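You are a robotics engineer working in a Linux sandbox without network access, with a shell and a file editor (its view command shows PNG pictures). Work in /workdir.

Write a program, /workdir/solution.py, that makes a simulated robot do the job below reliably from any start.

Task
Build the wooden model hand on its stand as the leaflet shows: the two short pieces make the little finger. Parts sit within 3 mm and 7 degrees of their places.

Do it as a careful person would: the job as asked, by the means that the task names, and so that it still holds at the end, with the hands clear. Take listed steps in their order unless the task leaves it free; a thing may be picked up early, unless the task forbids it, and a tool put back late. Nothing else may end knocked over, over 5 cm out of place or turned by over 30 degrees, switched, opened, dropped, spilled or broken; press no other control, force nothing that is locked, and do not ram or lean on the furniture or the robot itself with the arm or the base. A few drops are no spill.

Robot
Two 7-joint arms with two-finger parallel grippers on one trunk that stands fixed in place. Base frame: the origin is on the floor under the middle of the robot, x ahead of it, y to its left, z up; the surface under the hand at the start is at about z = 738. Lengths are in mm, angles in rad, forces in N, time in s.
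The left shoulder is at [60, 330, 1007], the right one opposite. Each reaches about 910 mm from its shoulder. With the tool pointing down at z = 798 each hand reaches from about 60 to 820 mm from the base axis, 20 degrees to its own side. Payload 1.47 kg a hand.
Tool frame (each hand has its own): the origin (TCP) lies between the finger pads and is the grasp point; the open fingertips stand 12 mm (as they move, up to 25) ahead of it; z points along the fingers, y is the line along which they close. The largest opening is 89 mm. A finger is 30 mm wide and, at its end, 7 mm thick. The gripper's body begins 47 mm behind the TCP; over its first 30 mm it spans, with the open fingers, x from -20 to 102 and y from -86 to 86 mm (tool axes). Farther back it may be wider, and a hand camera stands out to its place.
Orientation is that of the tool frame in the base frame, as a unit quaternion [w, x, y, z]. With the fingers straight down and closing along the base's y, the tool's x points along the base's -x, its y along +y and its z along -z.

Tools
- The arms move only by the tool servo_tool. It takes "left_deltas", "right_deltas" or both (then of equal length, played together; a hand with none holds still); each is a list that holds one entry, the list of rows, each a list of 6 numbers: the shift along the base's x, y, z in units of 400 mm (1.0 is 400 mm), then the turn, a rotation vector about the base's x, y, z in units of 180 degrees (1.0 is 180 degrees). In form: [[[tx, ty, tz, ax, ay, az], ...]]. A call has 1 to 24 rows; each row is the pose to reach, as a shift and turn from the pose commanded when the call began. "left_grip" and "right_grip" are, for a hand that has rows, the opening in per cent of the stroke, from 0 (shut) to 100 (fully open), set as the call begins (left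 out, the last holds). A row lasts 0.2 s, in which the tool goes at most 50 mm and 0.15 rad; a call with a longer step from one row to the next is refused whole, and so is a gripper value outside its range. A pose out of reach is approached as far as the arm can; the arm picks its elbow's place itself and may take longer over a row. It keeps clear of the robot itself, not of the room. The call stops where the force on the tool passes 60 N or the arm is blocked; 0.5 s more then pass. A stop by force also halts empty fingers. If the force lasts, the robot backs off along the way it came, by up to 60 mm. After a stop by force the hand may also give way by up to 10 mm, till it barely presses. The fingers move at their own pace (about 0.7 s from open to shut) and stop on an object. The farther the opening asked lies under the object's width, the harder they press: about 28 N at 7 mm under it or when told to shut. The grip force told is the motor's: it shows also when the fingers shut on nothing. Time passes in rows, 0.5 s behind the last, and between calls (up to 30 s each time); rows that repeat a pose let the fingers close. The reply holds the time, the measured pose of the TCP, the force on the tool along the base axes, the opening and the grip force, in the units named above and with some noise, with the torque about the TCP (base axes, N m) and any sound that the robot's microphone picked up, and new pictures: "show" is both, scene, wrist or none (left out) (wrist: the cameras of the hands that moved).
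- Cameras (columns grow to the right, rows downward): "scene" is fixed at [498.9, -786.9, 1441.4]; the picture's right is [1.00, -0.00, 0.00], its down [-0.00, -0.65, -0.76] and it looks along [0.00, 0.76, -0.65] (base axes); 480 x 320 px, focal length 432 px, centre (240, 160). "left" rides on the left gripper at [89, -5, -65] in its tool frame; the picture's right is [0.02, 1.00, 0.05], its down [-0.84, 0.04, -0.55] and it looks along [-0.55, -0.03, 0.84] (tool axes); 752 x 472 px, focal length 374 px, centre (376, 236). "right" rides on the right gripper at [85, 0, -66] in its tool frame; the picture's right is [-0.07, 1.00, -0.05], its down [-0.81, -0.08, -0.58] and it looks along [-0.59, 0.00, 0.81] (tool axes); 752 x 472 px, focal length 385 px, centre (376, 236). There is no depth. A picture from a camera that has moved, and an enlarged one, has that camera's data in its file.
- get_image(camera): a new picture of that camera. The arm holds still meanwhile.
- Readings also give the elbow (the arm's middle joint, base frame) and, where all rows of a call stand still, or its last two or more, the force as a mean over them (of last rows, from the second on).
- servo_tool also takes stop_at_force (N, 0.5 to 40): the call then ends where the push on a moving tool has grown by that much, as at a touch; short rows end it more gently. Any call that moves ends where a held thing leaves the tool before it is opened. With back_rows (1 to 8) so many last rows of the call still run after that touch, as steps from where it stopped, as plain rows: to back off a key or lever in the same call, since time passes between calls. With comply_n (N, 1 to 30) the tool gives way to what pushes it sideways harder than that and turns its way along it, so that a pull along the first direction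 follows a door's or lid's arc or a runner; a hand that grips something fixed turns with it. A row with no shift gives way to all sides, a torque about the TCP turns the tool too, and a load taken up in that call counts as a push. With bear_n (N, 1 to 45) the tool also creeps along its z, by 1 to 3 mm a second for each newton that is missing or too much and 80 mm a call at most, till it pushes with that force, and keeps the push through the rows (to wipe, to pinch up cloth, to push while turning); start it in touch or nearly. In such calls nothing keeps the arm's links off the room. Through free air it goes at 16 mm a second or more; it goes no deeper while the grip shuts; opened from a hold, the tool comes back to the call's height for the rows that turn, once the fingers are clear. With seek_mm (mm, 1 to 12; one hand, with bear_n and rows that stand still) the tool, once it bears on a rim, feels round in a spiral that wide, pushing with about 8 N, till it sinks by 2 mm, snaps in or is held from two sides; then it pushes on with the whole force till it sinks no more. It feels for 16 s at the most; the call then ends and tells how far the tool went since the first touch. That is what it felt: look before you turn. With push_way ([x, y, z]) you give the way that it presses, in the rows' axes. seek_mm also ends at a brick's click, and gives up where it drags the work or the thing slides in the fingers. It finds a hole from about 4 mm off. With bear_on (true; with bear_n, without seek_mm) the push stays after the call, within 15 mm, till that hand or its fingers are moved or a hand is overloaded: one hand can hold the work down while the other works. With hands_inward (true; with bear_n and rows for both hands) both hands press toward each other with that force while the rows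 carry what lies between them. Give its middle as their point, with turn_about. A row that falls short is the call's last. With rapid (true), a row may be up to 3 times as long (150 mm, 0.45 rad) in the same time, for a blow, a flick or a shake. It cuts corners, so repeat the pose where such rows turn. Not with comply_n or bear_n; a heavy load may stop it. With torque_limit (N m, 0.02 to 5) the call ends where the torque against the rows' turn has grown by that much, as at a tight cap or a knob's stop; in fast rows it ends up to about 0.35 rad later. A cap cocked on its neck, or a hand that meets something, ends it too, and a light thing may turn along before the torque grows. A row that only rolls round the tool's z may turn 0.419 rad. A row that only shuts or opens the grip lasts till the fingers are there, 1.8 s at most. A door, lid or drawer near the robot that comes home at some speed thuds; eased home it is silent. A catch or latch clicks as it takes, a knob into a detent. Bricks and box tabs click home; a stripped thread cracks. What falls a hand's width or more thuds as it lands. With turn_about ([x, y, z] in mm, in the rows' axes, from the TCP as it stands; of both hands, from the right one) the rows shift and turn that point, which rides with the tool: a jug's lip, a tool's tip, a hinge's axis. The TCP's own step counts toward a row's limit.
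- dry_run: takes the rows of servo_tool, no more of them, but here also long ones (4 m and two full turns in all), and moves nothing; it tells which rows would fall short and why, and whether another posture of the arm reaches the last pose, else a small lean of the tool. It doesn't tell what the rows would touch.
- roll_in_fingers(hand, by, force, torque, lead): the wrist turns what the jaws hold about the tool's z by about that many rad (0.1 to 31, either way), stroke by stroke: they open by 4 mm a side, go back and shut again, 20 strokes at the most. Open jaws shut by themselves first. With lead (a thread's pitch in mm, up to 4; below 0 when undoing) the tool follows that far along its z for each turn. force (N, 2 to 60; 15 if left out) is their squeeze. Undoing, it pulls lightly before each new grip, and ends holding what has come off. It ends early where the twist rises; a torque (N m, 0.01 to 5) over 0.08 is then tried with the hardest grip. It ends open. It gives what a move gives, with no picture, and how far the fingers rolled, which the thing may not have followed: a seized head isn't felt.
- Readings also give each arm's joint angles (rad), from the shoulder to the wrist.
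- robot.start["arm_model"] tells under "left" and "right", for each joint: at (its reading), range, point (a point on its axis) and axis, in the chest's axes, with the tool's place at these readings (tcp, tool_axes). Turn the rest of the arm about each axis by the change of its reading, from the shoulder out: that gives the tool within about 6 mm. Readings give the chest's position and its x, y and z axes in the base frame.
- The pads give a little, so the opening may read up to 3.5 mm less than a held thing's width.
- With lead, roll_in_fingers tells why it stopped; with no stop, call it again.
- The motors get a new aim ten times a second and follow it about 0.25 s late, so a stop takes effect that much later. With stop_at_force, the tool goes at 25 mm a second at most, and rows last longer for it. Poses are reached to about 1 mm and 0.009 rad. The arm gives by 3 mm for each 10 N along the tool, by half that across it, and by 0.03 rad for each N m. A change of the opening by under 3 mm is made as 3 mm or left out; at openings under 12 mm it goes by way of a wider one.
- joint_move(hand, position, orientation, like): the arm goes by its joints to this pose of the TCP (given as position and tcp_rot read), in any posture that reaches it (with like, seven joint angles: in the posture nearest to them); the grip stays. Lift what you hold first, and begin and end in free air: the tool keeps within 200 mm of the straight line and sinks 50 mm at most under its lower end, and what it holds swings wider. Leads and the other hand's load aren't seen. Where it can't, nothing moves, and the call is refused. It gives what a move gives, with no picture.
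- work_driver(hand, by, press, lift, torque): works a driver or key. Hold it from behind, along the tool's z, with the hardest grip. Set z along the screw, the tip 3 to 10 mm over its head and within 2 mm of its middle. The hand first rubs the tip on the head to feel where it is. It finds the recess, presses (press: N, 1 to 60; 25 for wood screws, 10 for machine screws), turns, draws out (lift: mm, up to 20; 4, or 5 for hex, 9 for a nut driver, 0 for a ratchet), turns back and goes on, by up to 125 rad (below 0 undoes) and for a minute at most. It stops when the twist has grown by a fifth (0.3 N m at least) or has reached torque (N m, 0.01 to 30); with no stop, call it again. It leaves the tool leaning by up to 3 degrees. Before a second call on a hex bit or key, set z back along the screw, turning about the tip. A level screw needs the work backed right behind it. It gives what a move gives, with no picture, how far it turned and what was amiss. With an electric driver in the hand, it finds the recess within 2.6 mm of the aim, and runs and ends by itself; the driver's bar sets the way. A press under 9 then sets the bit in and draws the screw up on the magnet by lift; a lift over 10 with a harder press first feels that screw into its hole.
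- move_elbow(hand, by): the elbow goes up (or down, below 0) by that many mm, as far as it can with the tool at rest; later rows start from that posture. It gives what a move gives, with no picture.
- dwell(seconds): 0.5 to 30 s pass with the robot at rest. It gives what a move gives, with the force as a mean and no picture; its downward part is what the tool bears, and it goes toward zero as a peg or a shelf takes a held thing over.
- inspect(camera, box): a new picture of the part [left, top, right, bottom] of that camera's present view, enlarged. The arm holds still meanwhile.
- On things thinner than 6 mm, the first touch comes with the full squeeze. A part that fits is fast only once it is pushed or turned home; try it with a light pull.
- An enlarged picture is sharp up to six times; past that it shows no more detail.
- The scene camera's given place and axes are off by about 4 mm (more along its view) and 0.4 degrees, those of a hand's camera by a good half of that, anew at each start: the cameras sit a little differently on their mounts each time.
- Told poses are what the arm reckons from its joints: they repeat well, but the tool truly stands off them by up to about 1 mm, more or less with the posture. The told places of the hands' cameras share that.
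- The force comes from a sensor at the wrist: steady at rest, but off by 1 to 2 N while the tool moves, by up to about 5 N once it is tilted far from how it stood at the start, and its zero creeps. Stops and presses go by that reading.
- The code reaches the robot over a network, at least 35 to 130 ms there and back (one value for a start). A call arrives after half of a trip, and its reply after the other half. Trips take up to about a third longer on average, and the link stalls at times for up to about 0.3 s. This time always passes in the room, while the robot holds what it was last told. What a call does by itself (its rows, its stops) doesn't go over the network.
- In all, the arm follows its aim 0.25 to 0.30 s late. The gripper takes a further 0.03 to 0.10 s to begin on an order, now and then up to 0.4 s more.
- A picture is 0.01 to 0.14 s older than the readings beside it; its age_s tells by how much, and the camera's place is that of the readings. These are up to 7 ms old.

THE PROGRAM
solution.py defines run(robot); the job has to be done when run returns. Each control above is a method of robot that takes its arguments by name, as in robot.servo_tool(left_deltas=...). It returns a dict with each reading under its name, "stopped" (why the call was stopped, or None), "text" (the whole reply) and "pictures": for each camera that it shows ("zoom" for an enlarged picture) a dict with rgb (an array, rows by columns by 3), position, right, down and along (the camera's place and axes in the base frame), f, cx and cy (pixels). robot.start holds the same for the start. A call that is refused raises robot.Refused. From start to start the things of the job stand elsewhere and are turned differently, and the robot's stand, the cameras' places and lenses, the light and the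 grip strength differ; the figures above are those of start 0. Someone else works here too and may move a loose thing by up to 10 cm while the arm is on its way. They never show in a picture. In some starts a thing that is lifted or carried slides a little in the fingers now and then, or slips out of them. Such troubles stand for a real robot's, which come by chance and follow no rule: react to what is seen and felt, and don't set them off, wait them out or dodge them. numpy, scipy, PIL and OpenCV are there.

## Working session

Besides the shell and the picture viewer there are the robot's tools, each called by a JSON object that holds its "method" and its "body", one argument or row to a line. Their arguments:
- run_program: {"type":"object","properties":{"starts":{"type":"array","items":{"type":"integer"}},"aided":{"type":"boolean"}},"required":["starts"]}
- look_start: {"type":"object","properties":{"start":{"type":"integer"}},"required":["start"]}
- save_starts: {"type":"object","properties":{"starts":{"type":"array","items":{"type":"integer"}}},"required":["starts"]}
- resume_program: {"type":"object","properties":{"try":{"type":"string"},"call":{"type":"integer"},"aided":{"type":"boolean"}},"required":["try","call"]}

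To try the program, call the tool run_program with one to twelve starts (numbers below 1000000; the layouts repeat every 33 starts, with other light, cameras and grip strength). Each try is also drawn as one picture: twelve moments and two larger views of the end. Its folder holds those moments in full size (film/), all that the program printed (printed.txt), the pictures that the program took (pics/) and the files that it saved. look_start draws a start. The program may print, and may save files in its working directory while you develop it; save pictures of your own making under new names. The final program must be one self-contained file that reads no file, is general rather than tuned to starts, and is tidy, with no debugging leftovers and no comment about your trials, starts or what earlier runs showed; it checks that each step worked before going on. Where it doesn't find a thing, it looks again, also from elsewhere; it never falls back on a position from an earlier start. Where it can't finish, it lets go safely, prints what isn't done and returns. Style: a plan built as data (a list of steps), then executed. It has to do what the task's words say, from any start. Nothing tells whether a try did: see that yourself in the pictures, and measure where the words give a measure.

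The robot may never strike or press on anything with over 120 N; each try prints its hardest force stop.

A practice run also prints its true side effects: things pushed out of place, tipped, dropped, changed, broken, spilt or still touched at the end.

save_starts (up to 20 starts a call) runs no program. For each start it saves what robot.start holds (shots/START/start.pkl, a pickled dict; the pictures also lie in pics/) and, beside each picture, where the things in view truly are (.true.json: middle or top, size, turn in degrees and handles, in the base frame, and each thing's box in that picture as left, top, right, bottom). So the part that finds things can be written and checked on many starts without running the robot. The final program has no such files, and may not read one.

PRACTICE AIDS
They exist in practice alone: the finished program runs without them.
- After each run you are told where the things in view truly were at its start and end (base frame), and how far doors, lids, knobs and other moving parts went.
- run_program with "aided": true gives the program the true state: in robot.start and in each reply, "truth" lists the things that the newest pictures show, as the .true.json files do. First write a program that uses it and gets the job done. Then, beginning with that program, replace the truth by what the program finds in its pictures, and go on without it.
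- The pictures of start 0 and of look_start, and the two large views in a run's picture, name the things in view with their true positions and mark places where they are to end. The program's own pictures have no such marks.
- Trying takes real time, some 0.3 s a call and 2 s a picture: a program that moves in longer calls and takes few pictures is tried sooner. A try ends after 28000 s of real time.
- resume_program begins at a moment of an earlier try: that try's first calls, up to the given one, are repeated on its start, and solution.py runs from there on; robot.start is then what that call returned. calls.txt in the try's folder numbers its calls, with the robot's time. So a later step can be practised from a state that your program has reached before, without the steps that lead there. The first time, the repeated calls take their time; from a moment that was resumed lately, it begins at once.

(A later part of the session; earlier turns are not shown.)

```bash
cd /workdir && ls && wc -l src/*.py && cat mk.sh && cat src/h_builder.py
```

```text
dev
mk.sh
pics
runs
shots
solution.py
src
src_v1
src_v2
src_v3
src_v4
src_v5
start0
    84 src/a_geometry.py
   219 src/b_shapes.py
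   259 src/c_vision.py
   210 src/d_arms.py
   365 src/e_survey.py
   243 src/f_planning.py
   282 src/g_bench.py
   456 src/h_builder.py
  2118 total
cd /workdir; cat src/[a-h]_*.py dev/trace.py > solution.py && python3 -c "import solution" && wc -l solution.py
# ---------------------------------------------------------------- building

ACTIONS_PER_STEP = 30
ELBOW_ROOM = 150.0

# Where a part is tried, around the place at which its pin is seen (its own axes).
PROBES = [np.eye(4), *(shift(carry(spin, offset)) for offset in (1.8 * Y, 3.1 * X) for spin in spins(6))]


class BadGrip(Setback):
    """The held part has to be put down and taken anew."""


def aligned(part, seat, keyed):
    """The part's pose on the seat that needs the least turning."""
    if keyed:
        return seat if part.pose[:3, 0] @ seat[:3, 0] > 0 else seat @ turn(np.pi * Z)
    axis, upright = part.pose[:3, 2], seat[:3, 2]
    return nudged(part.pose, seat[:3, 3] - part.pose[:3, 3], unit(np.cross(axis, upright)) * angle(axis, upright))


def misfit(pose, goal, up):
    """How far a pose lies beside the goal, above it and turned from it."""
    move, rotvec = between(goal, pose)
    return np.linalg.norm(np.cross(move, up)), move @ up, np.linalg.norm(rotvec)


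def far_apart(pose, planned, leeway=1.0):
    move, rotvec = between(pose, planned)
    return np.linalg.norm(move) > 5 * leeway or np.linalg.norm(rotvec) > 0.12 * leeway


class Builder(Bench):
    """Carries out the steps of the plan."""

    def undone(self):
        names = [step.name for step in (PLAN[0], *self.hand.built)] if self.hand else []
        return [step for step in PLAN if step.name not in names]

    def loaded_arm(self):
        return next((arm for arm in self.arms.values() if arm.held), None)

    def on_table(self, part):
        return part.pose[2, 3] < self.table + 40

    def forgive(self):
        """Allows the postures again in which something went wrong."""
        for arm in self.arms.values():
            arm.shunned.clear()

    def execute(self):
        """Works on the first step that is not done; after a setback, it takes stock anew."""
        actions, stale = Counter(), True
        while self.undone():
            step, arm = self.undone()[0], self.loaded_arm()
            actions[step.name] += 1
            if actions[step.name] == 1:
                self.forgive()
            if actions[step.name] > ACTIONS_PER_STEP:
                return
            try:
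                if stale:
                    self.take_stock(step)
                    stale = False
                elif arm:
                    self.deliver(arm, step)
                else:
                    move = self.choose(step)
                    (self.pick if move.grip.width else self.push)(move)
                if not self.undone():
                    self.review()
            except Setback as setback:
                print(f"{step.name}: {setback}")
                stale = True

    def take_stock(self, step):
        """Finds out where everything is, and what of the hand is built."""
        survey = self.find_stand()
        self.loose = [part for part in self.loose if self.on_table(part) and part not in self.mistakes]
        if self.hand and step.kind in PIECES:
            self.review()
            piece = self.locate(Part(step.kind, self.hand.seat(step, self.scale)))
            if piece.support > SURE:
                self.note(piece, step)
            self.park()
        wanted = [other.kind for other in self.undone()]
        if self.loaded_arm():
            wanted.remove(self.loaded_arm().held.kind)
        self.find_loose(survey, wanted)

    def access(self, part, options, least, clouds=(), grips=None):
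        rooms = {arm: self.room(arm, part, clouds=clouds) for arm in self.arms.values()}
        return Access(rooms, part, grips or grips_on(part.kind, self.scale, not part.upright), options, least)

    def source(self, part, *clouds):
        return self.access(part, places(part.kind, part.pose), 1.5, clouds)

    def shut_in(self, pose):
        """The loose pieces that a hand built in this pose would keep the fingers from."""
        for part in self.loose:
            if part.kind in PIECES and distance(pose, part.pose) < ELBOW_ROOM:
                last = max(index for index, step in enumerate(PLAN) if step.kind == part.kind)
                hand = padded(Part("palm", pose, PLAN[1:last]).points(SKIN, self.scale), 3)
                if not self.source(part, hand).possible():
                    yield part

    def goal(self, part, step):
        """Where the step's part may be put. The hand's camera sees most from the free side."""
        seat = self.base.seat(step, self.scale)
        if self.hand:
            options = places(step.kind, seat, 0.0 if step.kind == "thumb" else 0.4)
        else:
            options = [Place(0.5 + 0.5 * pose[:2, 0] @ unit(pose[:2, 3]) + 5 * len(list(self.shut_in(pose))), pose, Z)
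                       for pose in (seat, seat @ turn(np.pi * Z))]
        return self.access(part, options, 0.8)

    def table_places(self, part, poses):
        """The free places on the table at which the part has room in one of these poses."""
        room = self.room(self.arms["left"], part)
        for spot, pose in itertools.product(self.spots, poses):
            if room.gap(shift(spot + 12 * Z) @ pose, [(self.scale * BOX[part.kind], 0)]) > 8:
                yield self.access(part, places(part.kind, shift(spot) @ pose), 2.0)

    def rests(self, part, goal):
        """Places on the table from which the part can go on to the goal, or else out of the way."""
        standing = None
        for rest in self.table_places(part, spins(1 if part.kind in PIECES else 6)):
            if rest.move_to(goal) if goal else distance(rest.options[0].pose, self.stand.pose) > ELBOW_ROOM:
                standing = standing or rest
                yield rest
        if standing and not part.upright:
            lying = self.table_places(part, lying_poses(part.kind, self.scale, 6))
            yield from (rest for rest in lying if rest.move_to(standing) or goal and rest.move_to(goal))

    def pushes(self, part):
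        """Moves that push a lying part toward the free mat, to where it can be gripped even if it turns."""
        room, box = self.room(self.arms["left"], part), [(self.scale * BOX[part.kind], 0)]
        room.table = -np.inf
        middle, least = part.middle(self.scale), min(room.gap(shift(3 * Z) @ part.pose, box), 0) - 3
        ways = [length * spin[:3, 0] for length in (60, 100, 140, 180) for spin in spins(16)]
        ways.sort(key=lambda way: min((np.linalg.norm(middle + way - spot) for spot in self.spots), default=0))
        for way in ways:
            ends = (nudged(part.pose, way - 15 * unit(way), yaw * Z, middle) for yaw in (0, np.pi / 2))
            path = (nudged(part.pose, share * way + 3 * Z) for share in np.linspace(0.1, 1, 12))
            if (cells_at(self.inland, (middle + way)[None, :2]) and all(room.gap(pose, box) > least for pose in path)
                    and all(self.access(part, places(part.kind, end), 1.5).possible() for end in ends)):
                access = self.access(part, [Place(0, part.pose, way / LIFT)], 2.0,
                                     grips=pushers(part, unit(way), self.scale))
                yield access.move_to(access)

    def onward(self, parts, step):
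        """The best move for one of these parts: to the step's seat, else to a handier place; or None."""
        goal = self.goal(parts[0], step)
        sources = list(filter(Access.possible, map(self.source, parts)))
        moves = list(filter(None, (source.move_to(goal) for source in sources)))
        detours = (source.move_to(rest) for source in sources for rest in self.rests(source.part, goal))
        return min(moves, key=lambda move: move.cost) if moves else first(detours)

    def choose(self, step):
        """Plans the step's next move; a piece that is in the way is set aside first."""
        parts = [part for part in self.loose if part.kind == step.kind]
        if not parts:
            raise Setback(f"no {step.kind} is in sight")
        awkward = [part for part in parts if not (part.upright and self.on_table(part))]
        groups = (awkward, [part for part in parts if part not in awkward])
        move = first(self.onward(group, step) for group in groups if group)
        if move:
            in_the_way = () if self.hand else self.shut_in(move.give.place.pose)
        else:
            in_the_way = [other for other in self.loose for part in parts if 0 < np.linalg.norm(
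                other.middle(self.scale) - part.middle(self.scale)) < 50 + 0.7 * HEIGHT[part.kind]]
        move = first(source.move_to(rest) for source in map(self.source, in_the_way)
                     for rest in self.rests(source.part, None)) or move
        move = move or first(push for part in parts if not part.upright for push in self.pushes(part))
        if not move:
            self.forgive()
            raise Setback(f"no grip on the {step.kind} is in reach")
        return move

    def identify(self, arm, part):
        """Measures a loose part from close by, and makes sure that it is of its kind."""
        views = self.close_ups(*part.sphere(self.scale), arm)
        around = [other for other in self.parts() if other is not part]
        fit([part], views, freedom(part), (8, 6, 4, 2.5, 1.5, 1), around)
        rivals = [Part(kind, part.pose) for kind in PIECES if part.kind in PIECES]
        if not part.upright:
            rivals = [Part(rival.kind, part.pose @ shift(self.scale * HEIGHT[part.kind] / 2 * Z) @ turn(flip * X)
                           @ shift(-self.scale * HEIGHT[rival.kind] / 2 * Z)) for rival in rivals for flip in (0, np.pi)]
        for rival in rivals:
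            fit([rival], views, freedom(rival), (4, 2, 1, 1), around)
        best = max([part, *rivals], key=lambda rival: rival.support)
        if best.support < SEEN or best.kind != part.kind:
            self.mistakes.append(part)
            raise Setback(f"what was taken for the {part.kind} does not look like it from close by")
        part.pose = best.pose

    def pick(self, move):
        """Takes the part and lifts it, unless it turns out to lie elsewhere than planned."""
        _, part, arm, grip, take, _ = move
        part.pose = take.place.pose
        arm.set_opening(grip.width + SPARE)
        self.visit(arm, take.empty)
        self.check_unmoved()
        self.identify(arm, part)
        if far_apart(part.pose, take.place.pose):
            return
        hover = arm.pose
        try:
            seen = self.grasp(arm, part, grip, take.place.dip)
            self.loose.remove(part)
            arm.hold(seen, grip.width)
            arm.servo([(height * take.place.up, np.zeros(3)) for height in (2, 5, 9, 14, 22, 35, 50, 65, LIFT)])
        except Setback:
            arm.shunned.append(take.there)
            arm.slide(hover)
            raise
        if part.kind == "palm" and not part.upright:
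            arm.hold(self.measure(arm, [arm.held], *arm.held.sphere(self.scale))[0], grip.width)

    def grasp(self, arm, part, grip, dip):
        """Sets the fingers around the part and shuts them on it; returns the part as it was last seen."""
        tool = nudged(part.pose @ grip.tool, dip * Z)
        arm.slide(tool @ shift((10 - BACK_OFF) * Z))
        if arm.slide(tool, 5, force=8):
            raise Setback(f"the hand met something on its way to the {part.kind}")
        seen = part.copy()
        fit([seen], self.close_up(arm.name, *part.sphere(self.scale)), freedom(part), around=set(self.parts()) - {part})
        if seen.missing:
            raise Setback(f"the {part.kind} is not between the fingers")
        aside = carry(inverse(arm.pose), (seen if seen.support > SEEN else part).middle(self.scale))[1]
        if abs(aside) > 0.7 and part.kind in PIECES:
            arm.slide(arm.pose @ shift(np.clip(aside, -4, 4) * Y))
        if dip:
            arm.slide(nudged(arm.pose, -dip * Z), 0.6, force=2.5)
        arm.set_opening(0)
        if not -4.5 < arm.opening - grip.width < 2:
            arm.set_opening(grip.width + SPARE)
            raise Setback(f"the fingers did not close on the {part.kind}")
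        return seen if seen.support > SURE else part

    def push(self, move):
        """Pushes the part into the open; where it ends up has to be seen."""
        arm, tool = move.arm, move.take.tool
        arm.set_opening(0)
        self.visit(arm, move.take.empty)
        self.check_unmoved()
        hover = arm.pose
        if not arm.slide(tool, 5, force=6):
            arm.slide(nudged(tool, LIFT * move.take.place.up), 3, force=6)
            arm.slide(tool)
        arm.slide(hover)
        raise Setback(f"the {move.part.kind} had to be pushed into the open")

    def deliver(self, arm, step):
        """Puts the held part on its seat, or else on the table."""
        room = self.room(arm)
        goal = self.goal(arm.held, step) if arm.held.kind == step.kind else None
        try:
            for access in filter(None, itertools.chain([goal], self.rests(arm.held, goal))):
                reach = room.best_reach(arm, arm.grip, access.options, 0.1)
                if reach:
                    self.put(arm, reach, step if access is goal else None)
                    return
            raise BadGrip(f"no place for the {arm.held.kind} is in reach in this grip")
        except BadGrip:
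            self.let_go(arm)
            raise

    def swings(self, arm, views):
        """The likeliest poses of a held part that has swung and rolled about the place where it is pinched."""
        held = arm.held
        skin = held.points(SKIN, self.scale)
        pinched = skin[np.argsort(np.linalg.norm(skin - carry(arm.pose, 12 * Z), axis=1))[:30]].mean(0)
        poses = [shift(pinched) @ turn(swing * arm.pose[:3, 1]) @ turn(roll * held.pose[:3, 2]) @ shift(-pinched) @ held.pose
                 for swing, roll in lattice([-1.3, -0.7], [1.3, 0.7], 0.1)]
        inside, around = (np.array([Part(held.kind, pose).points(probes, self.scale) for pose in poses])
                          for probes in (INSIDE, AROUND))
        likeness = sum(view.wood_shown(inside).mean(1) - view.wood_shown(around).mean(1) for view in views)
        return [poses[index] for index in np.argsort(likeness)[-10:]]

    def measure(self, arm, parts, point, radius):
        """Copies of the held part and its base, fitted to close-ups; the part may have slid or swung."""
        views = self.close_ups(point, radius, arm)
        around = [part for part in self.parts() if part not in parts]

        def fitted(spread, pose):
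            tries = [part.copy() for part in parts]
            tries[0].pose = pose
            fit(tries, views, [spread, MOUNTED][:len(parts)], (7, 5, 3.5, 2.5, 1.5, 1, 1), around)
            return tries

        steady = fitted(STEADY, arm.held.pose)
        if steady[0].support > SURE + 0.08:
            return steady
        poses = [nudged(arm.held.pose, -drop * Z, swing * arm.pose[:3, 1], carry(arm.pose, 12 * Z))
                 for drop in (0, 8, 16) for swing in (0, 0.3, -0.3)]
        if steady[0].support < SEEN:
            poses += self.swings(arm, views)
        spread = SLID if arm.held.kind in PIECES else SWUNG
        slid = max((fitted(spread, pose) for pose in poses), key=lambda tries: tries[0].evidence)
        better = slid[0].support > max(steady[0].support + 0.06, 0.55) and slid[0].evidence > steady[0].evidence
        return slid if better else steady

    def sight(self, arm, reach, step, closely=False):
        """Measures the held part against what it goes onto; returns the pose that it is to reach."""
        held, base = arm.held, self.base
        parts = [held, base] if step else [held]
        low, high = reach.place.pose[:3, 3], held.middle(self.scale)
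        point, radius = (low + high) / 2, 30 + np.linalg.norm(high - low) / 2
        found = self.measure(arm, parts, point, radius)
        unsure = min(part.support for part in found) < SURE or far_apart(found[0].pose, held.pose, 0.3)
        if (closely or unsure and found[-1].support > 0.2) and self.watch(self.other(arm), low + 20 * Z, reach[3:]):
            found = self.measure(arm, parts, point, radius)
        if step and found[1].support < SEEN:
            raise Setback(f"the {base.kind} is no longer where it was")
        if found[0].missing:
            raise BadGrip(f"the {held.kind} does not sit in the fingers as it did")
        for part, fitted in zip(parts, found):
            part.pose = fitted.pose
        arm.hold(held, arm.grip.width)
        return aligned(held, base.seat(step, self.scale) if step else reach.place.pose, held.kind not in PIECES)

    def put(self, arm, reach, step):
        """Sets the held part on the step's seat or on the table, unless the reach has to be planned anew."""
        held = arm.held
        self.visit(arm, reach.loaded)
        goal = self.sight(arm, reach, step)
        goal = None if far_apart(goal @ arm.grip.tool, reach.tool) else self.set_down(arm, reach, step, goal)
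        if goal is None:
            return
        arm.held = None
        arm.set_opening(arm.grip.width + SPARE)
        arm.servo([(-back * arm.pose[:3, 2], np.zeros(3)) for back in (3, 8, 16, 28, 42, 60, BACK_OFF)])
        if step:
            part = self.locate(Part(held.kind, goal), arm)
            if part.support < SEEN:
                raise Setback(f"the {held.kind} is not on its seat")
            self.note(part, step)
        else:
            self.loose.append(Part(held.kind, goal))

    def set_down(self, arm, reach, step, goal):
        """Lines the held part up just over its pin and presses it home.

        Returns where it is then, or None if that takes another reach than the planned one.
        """
        up, presses, home = reach.place.up, 0, False
        pin = self.scale * (0 if not step else PEG_LENGTH if self.hand else TENON_LENGTH)
        hover = nudged(goal, (LIFT - 8) * up) @ arm.grip.tool
        try:
            arm.slide(hover)
            for count in range(7):
                if arm.slide(nudged(goal, (pin + 4) * up) @ arm.grip.tool, 5, force=7):
                    arm.slide(nudged(arm.pose, 10 * up), 5)
                goal = self.sight(arm, reach, step, presses > 0)
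                if far_apart(goal @ arm.grip.tool, reach.tool, 2):
                    return None
                aside, above, turned = misfit(arm.held.pose, goal, up)
                if aside < 1.0 + 0.3 * count and turned < 0.03 + 0.01 * count and above < pin + 9:
                    probes = PROBES if presses and pin else PROBES[:1]
                    home = any(self.press_home(arm, goal @ probe, up, pin) for probe in probes)
                    if home:
                        return goal
                    presses += 1
                if presses == 3:
                    break
            raise BadGrip(f"the {arm.held.kind} does not go onto its place in this grip")
        finally:
            if not home:
                arm.slide(nudged(arm.pose, misfit(hover, arm.pose, up)[1] * up), 10)

    def press_home(self, arm, goal, up, pin):
        """Lowers the held part onto its pin and tells if it is home; if not, it is lifted clear again."""
        def gap():
            return misfit(arm.held.pose, goal, up)[1]

        def lower(height, force):
            aside = goal[:3, 3] + gap() * up - arm.held.pose[:3, 3]
            depths = np.linspace(0, gap() - height, int(np.clip((gap() - height) / 1.8, 0, 19)) + 3)
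            arm.servo([(aside - depth * up, np.zeros(3)) for depth in (0, *depths)], stop_at_force=force)

        lower(pin + 2, 4)
        lower(-2, 7 if pin else 3)
        if 1.5 < gap() < pin - 4:
            arm.slide(nudged(arm.pose, -(gap() + 6) * up), 2, force=12)
        if gap() < (0.4 * pin or 6):
            return True
        arm.slide(nudged(arm.pose, max(pin + 4 - gap(), 4) * up), 4)
        return False

    def locate(self, part, arm=None):
        """A copy of a part that should be on the stand or the hand, fitted to close-ups."""
        base = self.base

        def fitted():
            found = [part.copy(), base.copy()]
            views = self.close_ups(part.pose[:3, 3], 20 + HEIGHT[part.kind], arm)
            fit(found, views, [RELEASED, MOUNTED], (4, 2.5, 1.5, 1, 1), set(self.parts()) - {base})
            return found

        found = fitted()
        unsure = found[0].support < SURE or far_apart(found[0].pose, part.pose, 0.5)
        if arm and unsure and self.watch(self.other(arm), part.middle(self.scale), [arm.joints]):
            found = fitted()
        if found[1].support > SEEN:
            base.pose = found[1].pose
        return found[0]

    def note(self, part, step):
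        """Counts a part as built if it sits on the step's seat, and else as loose."""
        move, rotvec = between(part.pose, aligned(part, self.base.seat(step, self.scale), False))
        if np.linalg.norm(move) > 3 or np.linalg.norm(rotvec) > np.radians(7):
            self.loose.append(part)
        elif self.hand:
            self.hand.built.append(step)
        else:
            self.hand = part

    def let_go(self, arm):
        """Lowers the held part onto a free spot till it touches, and opens the fingers."""
        lowest = arm.held.points(SKIN, self.scale)[:, 2].min()
        self.visited(arm, (nudged(arm.pose, spot + 70 * Z - [*arm.pose[:2, 3], lowest], yaw * Z)
                           for spot in self.spots for yaw in (0, 0.8, -0.8)))
        arm.slide(nudged(arm.pose, (self.table - arm.pose[2, 3]) * Z), 5, force=4)
        arm.held = None
        arm.set_opening(arm.grip.width + SPARE)
        arm.slide(arm.pose @ shift(-40 * Z), 10)
        arm.slide(nudged(arm.pose, LIFT * Z))

    def review(self):
        """With the hands clear, strikes from the built pieces those whose places show empty."""
        self.park()
        point = carry(self.hand.pose, 100 * Z)
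        for arm in sorted(self.arms.values(), key=lambda arm: -arm.side * point[1]):
            if not arm.held and self.watch(arm, point):
                views = self.close_up(arm.name, point, 95)
                self.hand.built = [step for step in self.hand.built
                                   if not self.gone(Part(step.kind, self.hand.seat(step, self.scale)), views)]
                return

    def leave(self):
        """Lets go of anything still held, and takes the hands away."""
        try:
            if self.loaded_arm():
                self.let_go(self.loaded_arm())
            self.park()
        except Setback as setback:
            print(setback)


def run(robot):
    builder = Builder(robot)
    builder.execute()
    builder.leave()
    undone = [step.name for step in builder.undone()]
    print("Not done: " + ", ".join(undone) if undone else "The hand is built.")
```

```bash
cd /workdir && cat src/f_planning.py
```

```text
# ------------------------------------------------ grips, reaches and routes

HAND_MARGINS = np.array([0, 0, 0, 0, 2, 2, 2, 2, 6, 6, 8, 8, 10, 10, 10])
ARM_RADIUS = 70.0
AMPLE = 16.0
SPARE = 11.0
BACK_OFF = 80.0
LIFT = 80.0
DIP = 5.5
LEVERS = np.array([600, 600, 450, 450, 280, 280, 110])

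# A part leaves its place along "up". Over the last "dip" mm the fingers feel their way down
# to it, as they may touch the table there.
Place = namedtuple("Place", "cost pose up dip", defaults=[0])
# A reach is the tool's pose at a place and three postures: those from which the loaded
# hand and the empty hand get there, and that at the place itself.
Reach = namedtuple("Reach", "cost place tool loaded empty there")
Move = namedtuple("Move", "cost part arm grip take give")


def padded(points, radius):
    return np.c_[points, np.full(len(points), radius)]


class Room:
    """What an arm has to keep clear of: the table, and points with a radius each."""

    def __init__(self, table, clouds):
        cloud = np.float32(np.vstack(clouds))
        self.table, self.points, self.radii = table, cloud[:, :3].T.copy(), cloud[:, 3].copy()
        self.coarse = cloud[np.unique(np.int64(cloud[:, :3] // 12) @ [1, 1000, 1000000], return_index=True)[1]].T

    def gap(self, pose, groups):
        """The least distance, up to AMPLE, from groups of boxes with margins that ride on a pose."""
        lowest = min(np.min((boxes * pose[2, :3]).min(1).sum(1) - margins) for boxes, margins in groups)
        least = min(AMPLE, pose[2, 3] + lowest - self.table)
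        if least < 0:
            return least
        local = np.float32(pose[:3, :3].T) @ (self.points - np.float32(pose[:3, 3:]))
        for boxes, margins in groups:
            low, high = np.float32(boxes).transpose(1, 0, 2)[..., None]
            outside = np.maximum(low.min(0) - local, local - high.max(0)).max(0)
            near = outside < self.radii + AMPLE + np.max(margins)
            over = np.maximum(low - local[:, near], local[:, near] - high)
            gaps = np.linalg.norm(np.maximum(over, 0), axis=1) + np.minimum(over.max(1), 0)
            least = min(least, np.min((gaps - self.radii[near]).min(1, initial=np.inf) - margins))
        return least

    def hand_gap(self, tool, opening):
        boxes = hand_boxes(opening)
        return self.gap(tool, [(boxes[:4], HAND_MARGINS[:4]), (boxes[4:], HAND_MARGINS[4:])])

    def arm_gap(self, arm, joints):
        bones = np.float32(arm.skeleton(joints)[3:])
        gaps = np.linalg.norm(self.coarse[:3] - bones[..., None], axis=1) - self.coarse[3]
        return gaps.min(initial=bones[:, 2].min() - self.table) - ARM_RADIUS

    def postures(self, arm, tools):
        """The postures for those of the poses that are in reach and in free air."""
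        for tool in tools:
            joints = arm.posture(tool) if self.hand_gap(tool, 40) >= AMPLE else None
            if joints is not None and self.arm_gap(arm, joints) >= AMPLE:
                yield joints

    def reach(self, arm, grip, place, least):
        """How the arm gets to a part at this place and away again with at least this gap, or None."""
        tool = place.pose @ grip.tool
        over = nudged(tool, place.dip * Z)
        backed = [over @ shift(-d * Z) for d in np.linspace(0, BACK_OFF, 4)]
        lifted = [nudged(over, d * place.up) for d in np.linspace(0, LIFT, round(4 * np.linalg.norm(place.up)))]
        gap = AMPLE
        for poses, opening in ((backed, grip.width + SPARE), (lifted, grip.width - 1.2)):
            for pose in poses:
                gap = min(gap, self.hand_gap(pose, opening))
                if gap < least:
                    return None
        postures = []
        for pose in (lifted[-1], backed[-1], tool):
            postures.append(arm.posture(pose))
            if postures[-1] is None or self.arm_gap(arm, postures[-1]) < 5:
                return None
        if np.ptp(postures, axis=0)[:6].max() > 0.8:
            return None
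        return Reach(place.cost + arm.strain(tool) + max(0, 3 / gap - 0.4), place, tool, *postures)

    def best_reach(self, arm, grip, options, least, bound=np.inf):
        """The cheapest reach to one of the places that costs less than the bound, or None."""
        best, costs = None, rough_costs(arm, grip, options)
        for index in np.argsort(costs):
            if costs[index] >= bound:
                break
            reach = self.reach(arm, grip, options[index], max(least, 3 / (bound - costs[index] + 0.4)))
            if reach:
                best, bound = reach, reach.cost - 0.1
        return best

    def clearance(self, arm, joints, load):
        """The least gap of arm, hand and load, which is a box in the frame of the held part."""
        tool = arm.frames(joints)[0]
        gap = min(self.hand_gap(tool, arm.opening), self.arm_gap(arm, joints))
        return min(gap, self.gap(tool @ inverse(arm.grip.tool), [(load, 0)])) if arm.held else gap

    def route(self, arm, goal, load, least):
        """Postures that lead to the goal by joint moves with at least this gap, or None."""
        start = arm.joints
        ends = [(end, self.clearance(arm, end, load)) for end in (start, goal)]
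        stops = [start, goal]

        def clear(joints):
            needed = min(there - 1.5 + 0.08 * np.linalg.norm((joints - end) * LEVERS) for end, there in ends)
            return self.clearance(arm, joints, load) >= min(needed, least)

        @functools.lru_cache
        def free(a, b):
            way = np.linspace(stops[a], stops[b], int(np.linalg.norm((stops[b] - stops[a]) * LEVERS) / 20) + 3)
            tcp = np.array([arm.frames(joints)[0][:3, 3] for joints in np.linspace(way[0], way[-1], 7)])
            bulge = np.linalg.norm(tcp - np.linspace(tcp[0], tcp[-1], 7), axis=1).max()
            sunk = tcp[[0, -1], 2].min() - tcp[:, 2].min()
            return bulge < 170 and sunk < 35 and all(map(clear, np.random.default_rng(0).permutation(way)))

        if free(0, 1):
            return [goal]
        stops += filter(clear, (arm.withdrawn(joints, self.table + height, pull) for joints in np.linspace(start, goal, 4)
                                for height in (120, 200, 290, 400) for pull in (0, 110, 220)))
        stops += filter(clear, arm.trail)
        spaced = np.array(stops) * LEVERS
        lengths = np.linalg.norm(spaced[:, None] - spaced, axis=2) + 150
        while True:
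            path, before = [1], dijkstra(lengths, indices=0, return_predecessors=True)[1]
            if before[1] < 0:
                return None
            while path[0]:
                path.insert(0, before[path[0]])
            blocked = next((leg for leg in zip(path, path[1:]) if not free(*leg)), None)
            if not blocked:
                return [stops[index] for index in path[1:]]
            lengths[blocked] = lengths[blocked[::-1]] = np.inf


def pinches(width, low, high, lying):
    """Grips on a stem along z that touch it between two heights.

    If it is lying, the table may stop the fingers early, so the pads have to reach well past it.
    """
    tip = finger_reach(width)
    pad = lattice([-15, 0, -38], [15, 0, 0], 1) + tip * Z
    usual = itertools.product(np.radians([-20, 0, 20, 40, 60, 75, 90]), (9, 11.5, 15, 18.5, 22))
    awkward = itertools.product(np.radians([-110, -90, -75, -60, -40, 110, 120]), (9,))
    for pitch, overhang in (*usual, *awkward):
        tool = turn(-pitch * Y) @ turn(np.pi * X)
        across, _, heights = carry(tool, pad).T
        contact = across.max() - overhang if pitch > -0.5 else across.min() + overhang
        line = np.abs(across - contact) < 0.6
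        tool = shift([-contact, 0, low - heights[line].min()]) @ tool
        length = min(np.ptp(heights[line]), high - low)
        x, _, z = carry(inverse(tool), (low + length / 2) * Z)
        inset = min(15 - abs(x), tip - z + 4)
        beside = across[np.abs(heights - heights[line].min() - length / 2) < 0.6] - contact
        scant = lying and min(beside.max(), -beside.min()) < DIP
        if length > 5:
            weakness = (max(0, 20 - length) / 9) ** 2 + (max(0, 13 - inset) / 7) ** 2
            yield Grip(np.inf if scant else 0.5 * pitch ** 2 + weakness, tool, width)


def end_grips(length):
    """Grips that take a lying piece by its ends."""
    for tilt, offset, spin in itertools.product((0, 0.4, -0.4, 0.8, -0.8), (0, 11, -11), spins(2)):
        tool = (shift(length / 2 * Z) @ turn((tilt - np.pi / 2) * Z) @ turn(np.pi / 2 * X) @ spin
                @ shift([offset, 0, 7 - finger_reach(length)]))
        yield Grip(6 + tilt ** 2 + abs(offset) / 10, tool, length)


@functools.lru_cache
def grips_on(kind, scale, lying):
    if kind in PIECES:
        top = HEIGHT[kind] - (PEG_LENGTH if "joint" in kind else 2) - 1
        grips = [grip for share in (0.38, 0.27, 0.58)
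                 for grip in pinches(*scale * np.array([2 * RADIUS[kind], share * HEIGHT[kind], top]), lying)]
        return [*grips, *end_grips(scale * HEIGHT[kind])]
    grips = [grip._replace(tool=spin @ grip.tool)
             for grip in pinches(*scale * np.array([32, 37, 60]), lying) for spin in spins(2)]
    for finger, dislike in (("middle", 3), ("thumb", 11)):
        foot = shift((scale - 1) * SEATS[finger][:3, 3]) @ SEATS[finger]
        grips += [grip._replace(cost=grip.cost + dislike, tool=foot @ spin @ grip.tool)
                  for grip in pinches(*scale * np.array([5.8, 2.5, 10.2]), lying) for spin in spins(12)]
    itself = Room(-np.inf, [padded(scale * SKIN[kind], 0)])
    return [grip for grip in grips if itself.hand_gap(grip.tool, grip.width + SPARE) > 1.2]


def pushers(part, way, scale):
    """Ways to set the shut fingertips just behind a lying part, as grips of no width."""
    skin = part.points(SKIN, scale)
    fingers = lattice([-15, -6, -36], [15, 6, 0], 3) + finger_reach(0) * Z
    for lean, side, roll in itertools.product((0.15, 0.55, 0.95), spins(8), spins(4)):
        tool = turn(heading(way) * Z) @ side @ turn((np.pi - lean) * Y) @ roll
        tips = carry(tool, fingers)
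        tips = tips[tips[:, 2] < tips[:, 2].min() + 0.6 * np.ptp(skin[:, 2])]
        offset = skin.mean(0) - tips.mean(0)
        offset += (np.min(skin @ way) - np.max((tips + offset) @ way) - 6) * way
        offset[2] = skin[:, 2].min() + 5 - tips[:, 2].min()
        yield Grip(lean, inverse(part.pose) @ shift(offset) @ tool, 0)


def places(kind, pose, preference=0.0):
    """The poses that a part cannot be told apart in; the pose itself is preferred by so much."""
    axis = pose[:3, 2]
    if axis[2] > 0.7:
        return [Place(preference * (1 - spin[0, 0]), pose @ spin, axis) for spin in spins(24 if kind in PIECES else 1)]
    poses = [pose @ turn(heading(pose[2]) * Z) @ spin for spin in spins(2)] if kind in PIECES else [pose]
    return [Place(abs(lean), pose, unit(Z + lean * axis), DIP) for pose in poses for lean in (0, 0.5, -0.5)]


def rough_costs(arm, grip, options):
    return arm.strain(np.array([place.pose for place in options]) @ grip.tool) + [place.cost for place in options]


class Access:
    """How each hand, with each grip, gets to a part at one of some places; worked out as needed."""

    def __init__(self, rooms, part, grips, options, least):
        self.rooms, self.part, self.options, self.least = rooms, part, options, least
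        self.holds = list(itertools.product(rooms, grips))
        self.costs = np.array([grip.cost / 2 + rough_costs(arm, grip, options).min() + 0.25 for arm, grip in self.holds])
        self.reaches = {}

    def work_out(self, index):
        arm, grip = self.holds[index]
        reach = self.reaches[index] = self.rooms[arm].best_reach(arm, grip, self.options, self.least)
        self.costs[index] = grip.cost / 2 + reach.cost if reach else np.inf

    def move_to(self, goal):
        """About the cheapest way for one hand to bring the part from here to the goal, or None."""
        while True:
            costs = self.costs + goal.costs
            index = costs.argmin()
            if np.isinf(costs[index]):
                return None
            if index in self.reaches and index in goal.reaches:
                return Move(costs[index], self.part, *self.holds[index], self.reaches[index], goal.reaches[index])
            (goal if index in self.reaches else self).work_out(index)

    def possible(self):
        return bool(self.move_to(self))
```

```bash
cd /workdir && cat src/g_bench.py; cat /tmp/a.py; cat dev/story.sh
```

```text
# ----------------------------------------------- looking and moving about

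EYE_HEIGHT = 1200.0
MAST = padded(np.linspace([-30, 0, 700], [-30, 0, 1700], 25), 60)

# Where the cameras go to look over the table and what they aim at, from its middle.
TOUR = [((-270, 260), (-190, 200)), ((-130, 200), (-30, 110)), ((110, 170), (120, 90)), ((150, 0), (150, 0)),
        ((-150, 0), (-40, 0)), ((-290, 60), (-240, 50)), ((-270, -150), (-190, -110)),
        ((-130, -200), (-20, -110)), ((130, -200), (130, -110))]
TOUR_SHIFTS = [(0, 0), (40, -90), (-40, 90), (70, 30), (-60, -50)]


class Bench:
    """Both arms, the cameras, and what is known of the things on the table."""

    def __init__(self, robot):
        self.link = Link(robot)
        self.arms = {name: Arm(self.link, name) for name in ("left", "right")}
        self.lenses = robot.start["pictures"]
        self.optics = Optics()
        for camera, picture in self.lenses.items():
            self.optics.balance(camera, picture["rgb"])
        backdrop = Survey(3 * list(itertools.starmap(self.view, self.lenses.items())), TABLE_GUESS).backdrop()
        self.fixtures = np.vstack([MAST, backdrop[backdrop[:, 2] > TABLE_GUESS + 150]])
        self.table = EYE_HEIGHT - 160
        self.clutter = np.zeros((0, 4))
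        self.stand = self.hand = self.inland = None
        self.loose, self.spots, self.mistakes, self.alarms = [], [], [], []
        self.shifts = itertools.cycle(TOUR_SHIFTS)
        eye, along = camera_pose(self.lenses["scene"])[:3, [3, 2]].T
        self.middle = (eye + along * (860 - eye[2]) / along[2])[:2] + [40, 0]
        self.parks = {}
        self.cameras = list(self.arms)

    @property
    def scale(self):
        return self.optics.scale

    @property
    def base(self):
        """What the next part goes onto."""
        return self.hand or self.stand

    def other(self, arm):
        return next(other for other in self.arms.values() if other is not arm)

    def parts(self):
        return [part for part in (self.stand, self.hand, *self.loose) if part]

    def view(self, camera, picture, point=None):
        """The picture as a view, in which the arms hide what they stand in front of."""
        view = View(picture, camera, self.optics)
        depth = np.inf if point is None else view.project(point)[1]
        for arm in self.arms.values():
            beyond = np.zeros_like(view.hidden)
            for hull, margin in arm.hulls():
                if view.project(hull)[1].min() - margin < depth + 10:
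                    far = margin < 5 and arm.beyond_grip(hull, view.pose[:3, 3])
                    view.paint(beyond if far else view.hidden, hull, margin)
            held = view.cover(arm.held.solids(self.scale) if arm.held else [], 4)
            view.hidden |= beyond | held if point is None else beyond & ~held
        return view

    def picture(self, camera):
        picture = self.link.call("get_image", camera=camera)["pictures"][camera]
        self.optics.balance(camera, picture["rgb"])
        return self.view(camera, picture)

    def close_up(self, camera, point, radius):
        """An enlarged view of what lies around a point, in a list that is empty if it is out of sight."""
        lens, arm = self.lenses[camera], self.arms.get(camera)
        local = carry(inverse(arm.pose @ arm.mount if arm else camera_pose(lens)), point)
        size = np.array(lens["rgb"].shape[1::-1])
        pixel = [lens["cx"], lens["cy"]] + lens["f"] * local[:2] / local[2]
        if local[2] < 40 or np.any(pixel < 0) or np.any(pixel > size):
            return []
        half = size / 2 * np.clip(2 * radius * lens["f"] / local[2] / size[1], 1 / 6, 0.95)
        pixel = np.clip(pixel, half, size - half)
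        box = [round(v) for v in (*pixel - half, *pixel + half)]
        return [self.view(camera, self.link.call("inspect", camera=camera, box=box)["pictures"]["zoom"], point)]

    def close_ups(self, point, radius, arm=None):
        """Enlarged views from all cameras; places count as the camera of this arm sees them."""
        views = [view for camera in self.cameras for view in self.close_up(camera, point, radius)]
        for view in views:
            view.doubt = 0.2 if arm and view.camera == arm.name else 1.5
        return views

    def room(self, arm, without=None, others=None, clouds=()):
        """What the arm must keep clear of; the other arm counts as parked, or in these postures."""
        other = self.other(arm)
        clouds = [self.clutter, self.fixtures, padded(other.shoulder + np.outer(range(0, 300, 50), -Z), 80), *clouds]
        clouds += [padded(part.points(SKIN, self.scale), 0) for part in self.parts() if part is not without]
        for joints in others or [self.parks.get(other, other.joints)]:
            hand = carry(other.frames(joints)[0], [[0, 0, 20], [0, 0, -50], [0, 0, -130], [85, 0, -90]])
            clouds += [padded(other.skeleton(joints), 80), padded(hand, 80)]
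        return Room(self.table, clouds)

    def travel(self, arm, joints):
        """Brings the arm to a posture on a free way; a posture that it cannot get to is shunned for a while."""
        move, rotvec = between(arm.pose, arm.frames(joints)[0])
        if np.linalg.norm(move) < 3 and np.linalg.norm(rotvec) < 0.03:
            return
        room = self.room(arm, others=[self.other(arm).joints])
        route = first(room.route(arm, joints, arm.held and self.scale * BOX[arm.held.kind], least) for least in (15, 6))
        arm.shunned.append(joints)
        if not route:
            raise Setback(f"the {arm.name} arm has no free way")
        for posture in route:
            arm.swing(posture)
        arm.shunned.pop()

    def retire(self, arm):
        """Parks the arm; if the other one bars its way, that one is parked first."""
        try:
            self.travel(arm, self.parks[arm])
        except Setback:
            for each in (self.other(arm), arm):
                self.travel(each, self.parks[each])

    def visit(self, arm, joints):
        """Travels with one arm while the other one watches from its parking place."""
        self.retire(self.other(arm))
        self.travel(arm, joints)

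    def visited(self, arm, tools):
        """Visits one of these poses, if it can; tells if the arm got there."""
        for joints in itertools.islice(self.room(arm).postures(arm, tools), 2):
            with contextlib.suppress(Setback):
                self.visit(arm, joints)
                return True
        return False

    def park(self):
        for arm in self.parks:
            self.retire(arm)

    def aim_parks(self, target):
        """Parks the hands at the sides, looking at the target, clear of it and of the scene camera's view."""
        beam = padded(np.linspace(self.lenses["scene"]["position"], target + 60 * Z, 40), 70)
        above = padded(np.linspace(target, target + 500 * Z, 11), 170)
        for arm in self.arms.values():
            tools = [tool for x, y in ((430, 470), (340, 470), (400, 380), (580, 440), (360, 300))
                     for tool in arm.lookouts(np.array([x, 30 + y * arm.side, EYE_HEIGHT]), target)]
            options = (joints for clouds in ([above, beam], [above], [])
                       for joints in self.room(arm, clouds=clouds).postures(arm, tools))
            self.parks[arm] = next(options, self.parks.get(arm, arm.joints))

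    def watch(self, arm, point, others=None):
        """Sends an idle arm to look at a point from across the palm or the grip; tells if it got there."""
        holder = self.other(arm)
        y = (holder.pose if holder.held else self.base.pose)[:3, 1]
        x = np.cross(y, Z)
        y = y * np.sign(y @ (arm.shoulder - point))
        tools = (arm.aimed(point + length * unit(side * y + skew * x + rise * Z), point, roll)
                 for skew in (0, 0.5, -0.5, 1, -1) for side in (1, -1) for rise in (0.5, 0.9)
                 for length in (280, 360) for roll in (0, 1.2, -1.2, 2.4, -2.4))
        for joints in itertools.islice(self.room(arm, others=others).postures(arm, tools), 3):
            with contextlib.suppress(Setback):
                self.travel(arm, joints)
                return True
        return False

    def tour(self):
        """Whole pictures of the table from many sides; each tour goes by other places."""
        middle = np.clip(self.middle, [520, -200], [620, 330])
        if not self.stand:
            for arm in self.arms.values():
                arm.slide(nudged(arm.pose, max(0, EYE_HEIGHT - 95 - arm.pose[2, 3]) * Z), 40)
                arm.set_opening(14)
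            self.aim_parks(np.r_[middle, TABLE_GUESS])
        middle = middle + next(self.shifts)
        self.park()
        views = [self.picture(name) for name in self.arms]
        for eye, target in sorted(TOUR, key=lambda stop: middle[1] + stop[0][1] <= 0):
            arm = self.arms["left" if middle[1] + eye[1] > 0 else "right"]
            if self.visited(arm, arm.lookouts(np.r_[middle + eye, EYE_HEIGHT], np.r_[middle + target, TABLE_GUESS])):
                views.append(self.picture(arm.name))
        return views

    def near_views(self, arm, point):
        """Views of a place from close by, with the hand turned three ways."""
        outward = turn(heading(point - arm.shoulder) * Z)
        views = []
        for yaw, pitches in ((1.3, (0, 0.4, 0.8)), (0, (1.2, 1.4)), (-1.3, (0, 0.4, 0.8))):
            if self.visited(arm, (shift(point) @ outward @ turn(-pitch * Y) @ turn(yaw * Z) @ turn(np.pi * X)
                                  @ shift(-carry(arm.mount, length * (Z - 0.12 * Y)))
                                  for length in (230, 300, 400) for pitch in pitches)):
                views += self.close_up(arm.name, point, 70)
        return views

    def examine(self, point):
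        """Near views of a place, by the nearest free hand."""
        arm = min(self.arms.values(), key=lambda arm: (bool(arm.held), np.linalg.norm(point - arm.shoulder)))
        return self.near_views(arm, point) + self.close_up(self.other(arm).name, point, 70)

    def calibrate(self, views):
        """Measures the table's height, the kit's size and the cameras' seats on the stand."""
        stand = Survey(views, table_height(views, TABLE_GUESS)).likeliest_stand()
        spread, unknown = [20, 20, 6, 1e-4, 1e-4, 0.5], ("scale", "left", "right")
        fit([stand], views, spread, (7, 6, 5, 4, 3, 3, 2, 2), calibrate=unknown)
        self.table = stand.pose[2, 3]
        self.clutter = Survey(views, self.table).clutter()
        middle = stand.middle(self.scale)
        self.aim_parks(middle)
        views = views + [view for arm in self.arms.values() for view in self.near_views(arm, middle)]
        fit([stand], views, spread, (5, 4, 3, 2, 2, 1.5, 1.5), calibrate=unknown)
        if stand.support < 0.45 or abs(self.scale - 1) > 0.15:
            self.optics.reset()
            raise Setback("the stand could not be measured")
        self.stand = stand

    def calibrate_scene(self):
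        """Takes the fixed camera into use if its true direction can be found from the parts."""
        self.cameras = list(self.arms)
        views = self.close_up("scene", self.stand.middle(self.scale), 130)
        parts = [part.copy() for part in self.parts()[:2]]
        for tilt in sorted(lattice([-2, -2], [2, 2], 1) * 0.008, key=np.linalg.norm) if views else ():
            self.optics.trim["scene"] = np.r_[0, 0, 0, tilt, 0]
            fit(parts, views, FIXED, (12, 9, 7, 5, 3, 2, 1.5), calibrate=["scene"])
            if max(part.support for part in parts) > 0.55:
                self.cameras.append("scene")
                return
        self.optics.trim["scene"] = np.zeros(6)

    def find_tenon(self):
        """Turns the stand's pose to where its tenon fits the close-ups best."""
        views = self.close_ups(carry(self.stand.pose, 45 * Z), 45)
        tries = [Part("stand", self.stand.pose @ spin) for spin in spins(16)[:8]]
        for part in tries:
            fit([part], views, UPRIGHT, (3, 2, 1.5, 1), self.loose)
        self.stand = max(tries, key=lambda part: part.support)

    def find_stand(self):
        """Looks over the table and finds the stand and what is built on it; returns the survey."""
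        views = self.tour()
        if not self.stand:
            self.calibrate(views)
        survey = Survey(views, self.table)
        self.stand = survey.confirmed(survey.likeliest_stand())
        self.hand = survey.find_hand(self.stand, self.base.built)
        if self.hand:
            self.stand.pose = self.hand.pose @ shift(-self.scale * SEATS["wrist"][:3, 3])
            survey.accept(self.hand)
        survey.accept(self.stand)
        self.aim_parks(self.stand.middle(self.scale))
        self.park()
        return survey

    def find_loose(self, survey, wanted):
        """Finds the wanted parts on the table, and all else that is in the way."""
        former, self.loose = self.loose, []
        if "palm" in wanted:
            self.loose.append(survey.find_palm())
            survey.accept(self.loose[0])
        self.clutter = survey.clutter()
        pieces = [kind for kind in wanted if kind in PIECES]
        self.loose += survey.find_pieces(pieces, self.examine, former, self.mistakes)
        self.clutter, self.spots, self.inland = survey.clutter(), survey.free_spots(), survey.inland
        self.park()
        self.calibrate_scene()
        if not self.hand:
            self.find_tenon()

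    def gone(self, part, views):
        """Whether these views show no wood at the part's place, and close-ups no outline of it."""
        shown = (view.wood_shown(part.points(INSIDE, self.scale)) for view in views)
        if max((votes[votes != 0].mean() for votes in shown if np.mean(votes != 0) > 0.6), default=1) > -0.2:
            return False
        part = part.copy()
        fit([part], self.close_ups(*part.sphere(self.scale)), STEADY, (2.5, 1.5, 1))
        return part.support < SEEN

    def check_unmoved(self):
        """Makes sure that the parts are still in their places; a place that was checked in a survey since is left out."""
        views = [self.picture(name) for name in self.arms]
        for part in self.parts():
            if all(distance(part.pose, pose) > 4 for pose in self.alarms) and self.gone(part, views):
                self.alarms.append(part.pose)
                raise Setback(f"the {part.kind} is no longer where it was")


exec(open('/workdir/dev/sim.py').read().split("if __name__")[0])
for run in sys.argv[1:]:
    R=Rec(run); sts=[r for r in R.recs if r['who']=='state']; t=[r for r in R.recs if r['who']=='tour'][0]; op=R.optics(sts[0])
    S=Survey([R.view(n,op) for n in t['views']],sts[0]['table']); seen=[]
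    for st in sts:
        b=R.builder(st); b.inland=S.inland; step=b.undone()[0]; ly=[p for p in b.loose if not p.upright and p.kind==step.kind]
        if not ly or st['held']: continue
        if any(distance(ly[0].pose,q)<4 for q in seen): continue
        u=b.undone; b.undone=lambda:[s for s in u() if s is step]
        seen.append(ly[0].pose); print(run,st['n'],ly[0].middle(b.scale),ly[0].pose[:3,2],dry(b),flush=True)
# story.sh RUN_START [FROM] [N] : terse log without the routine lines
grep -v "^     [lst][oh].* up 1.0\|^     stand\|calibrate\|near \|watch\|SURVEY\|^$\|above\|home\|identify\|sits\|slid\|REFUSED\|  pick\| PUT" /workdir/runs/$1/printed.txt | awk -v f=${2:-0} '{if (match($0,/^\[[0-9]+/)) n=substr($0,2,RLENGTH-1)+0; if (n>=f) print}' | sed -E 's/ t[0-9]+ c[0-9]+\]/]/; s/(sight [lrs]+ [a-z ]+ [0-9.]+).*/\1/; s/ stopped in row.*hand\)//; s/the force on the tool changed.*/F/; s/tcp\[[^]]*\]//; s/ +/ /g' | cut -c1-120 | head -${3:-40}
```

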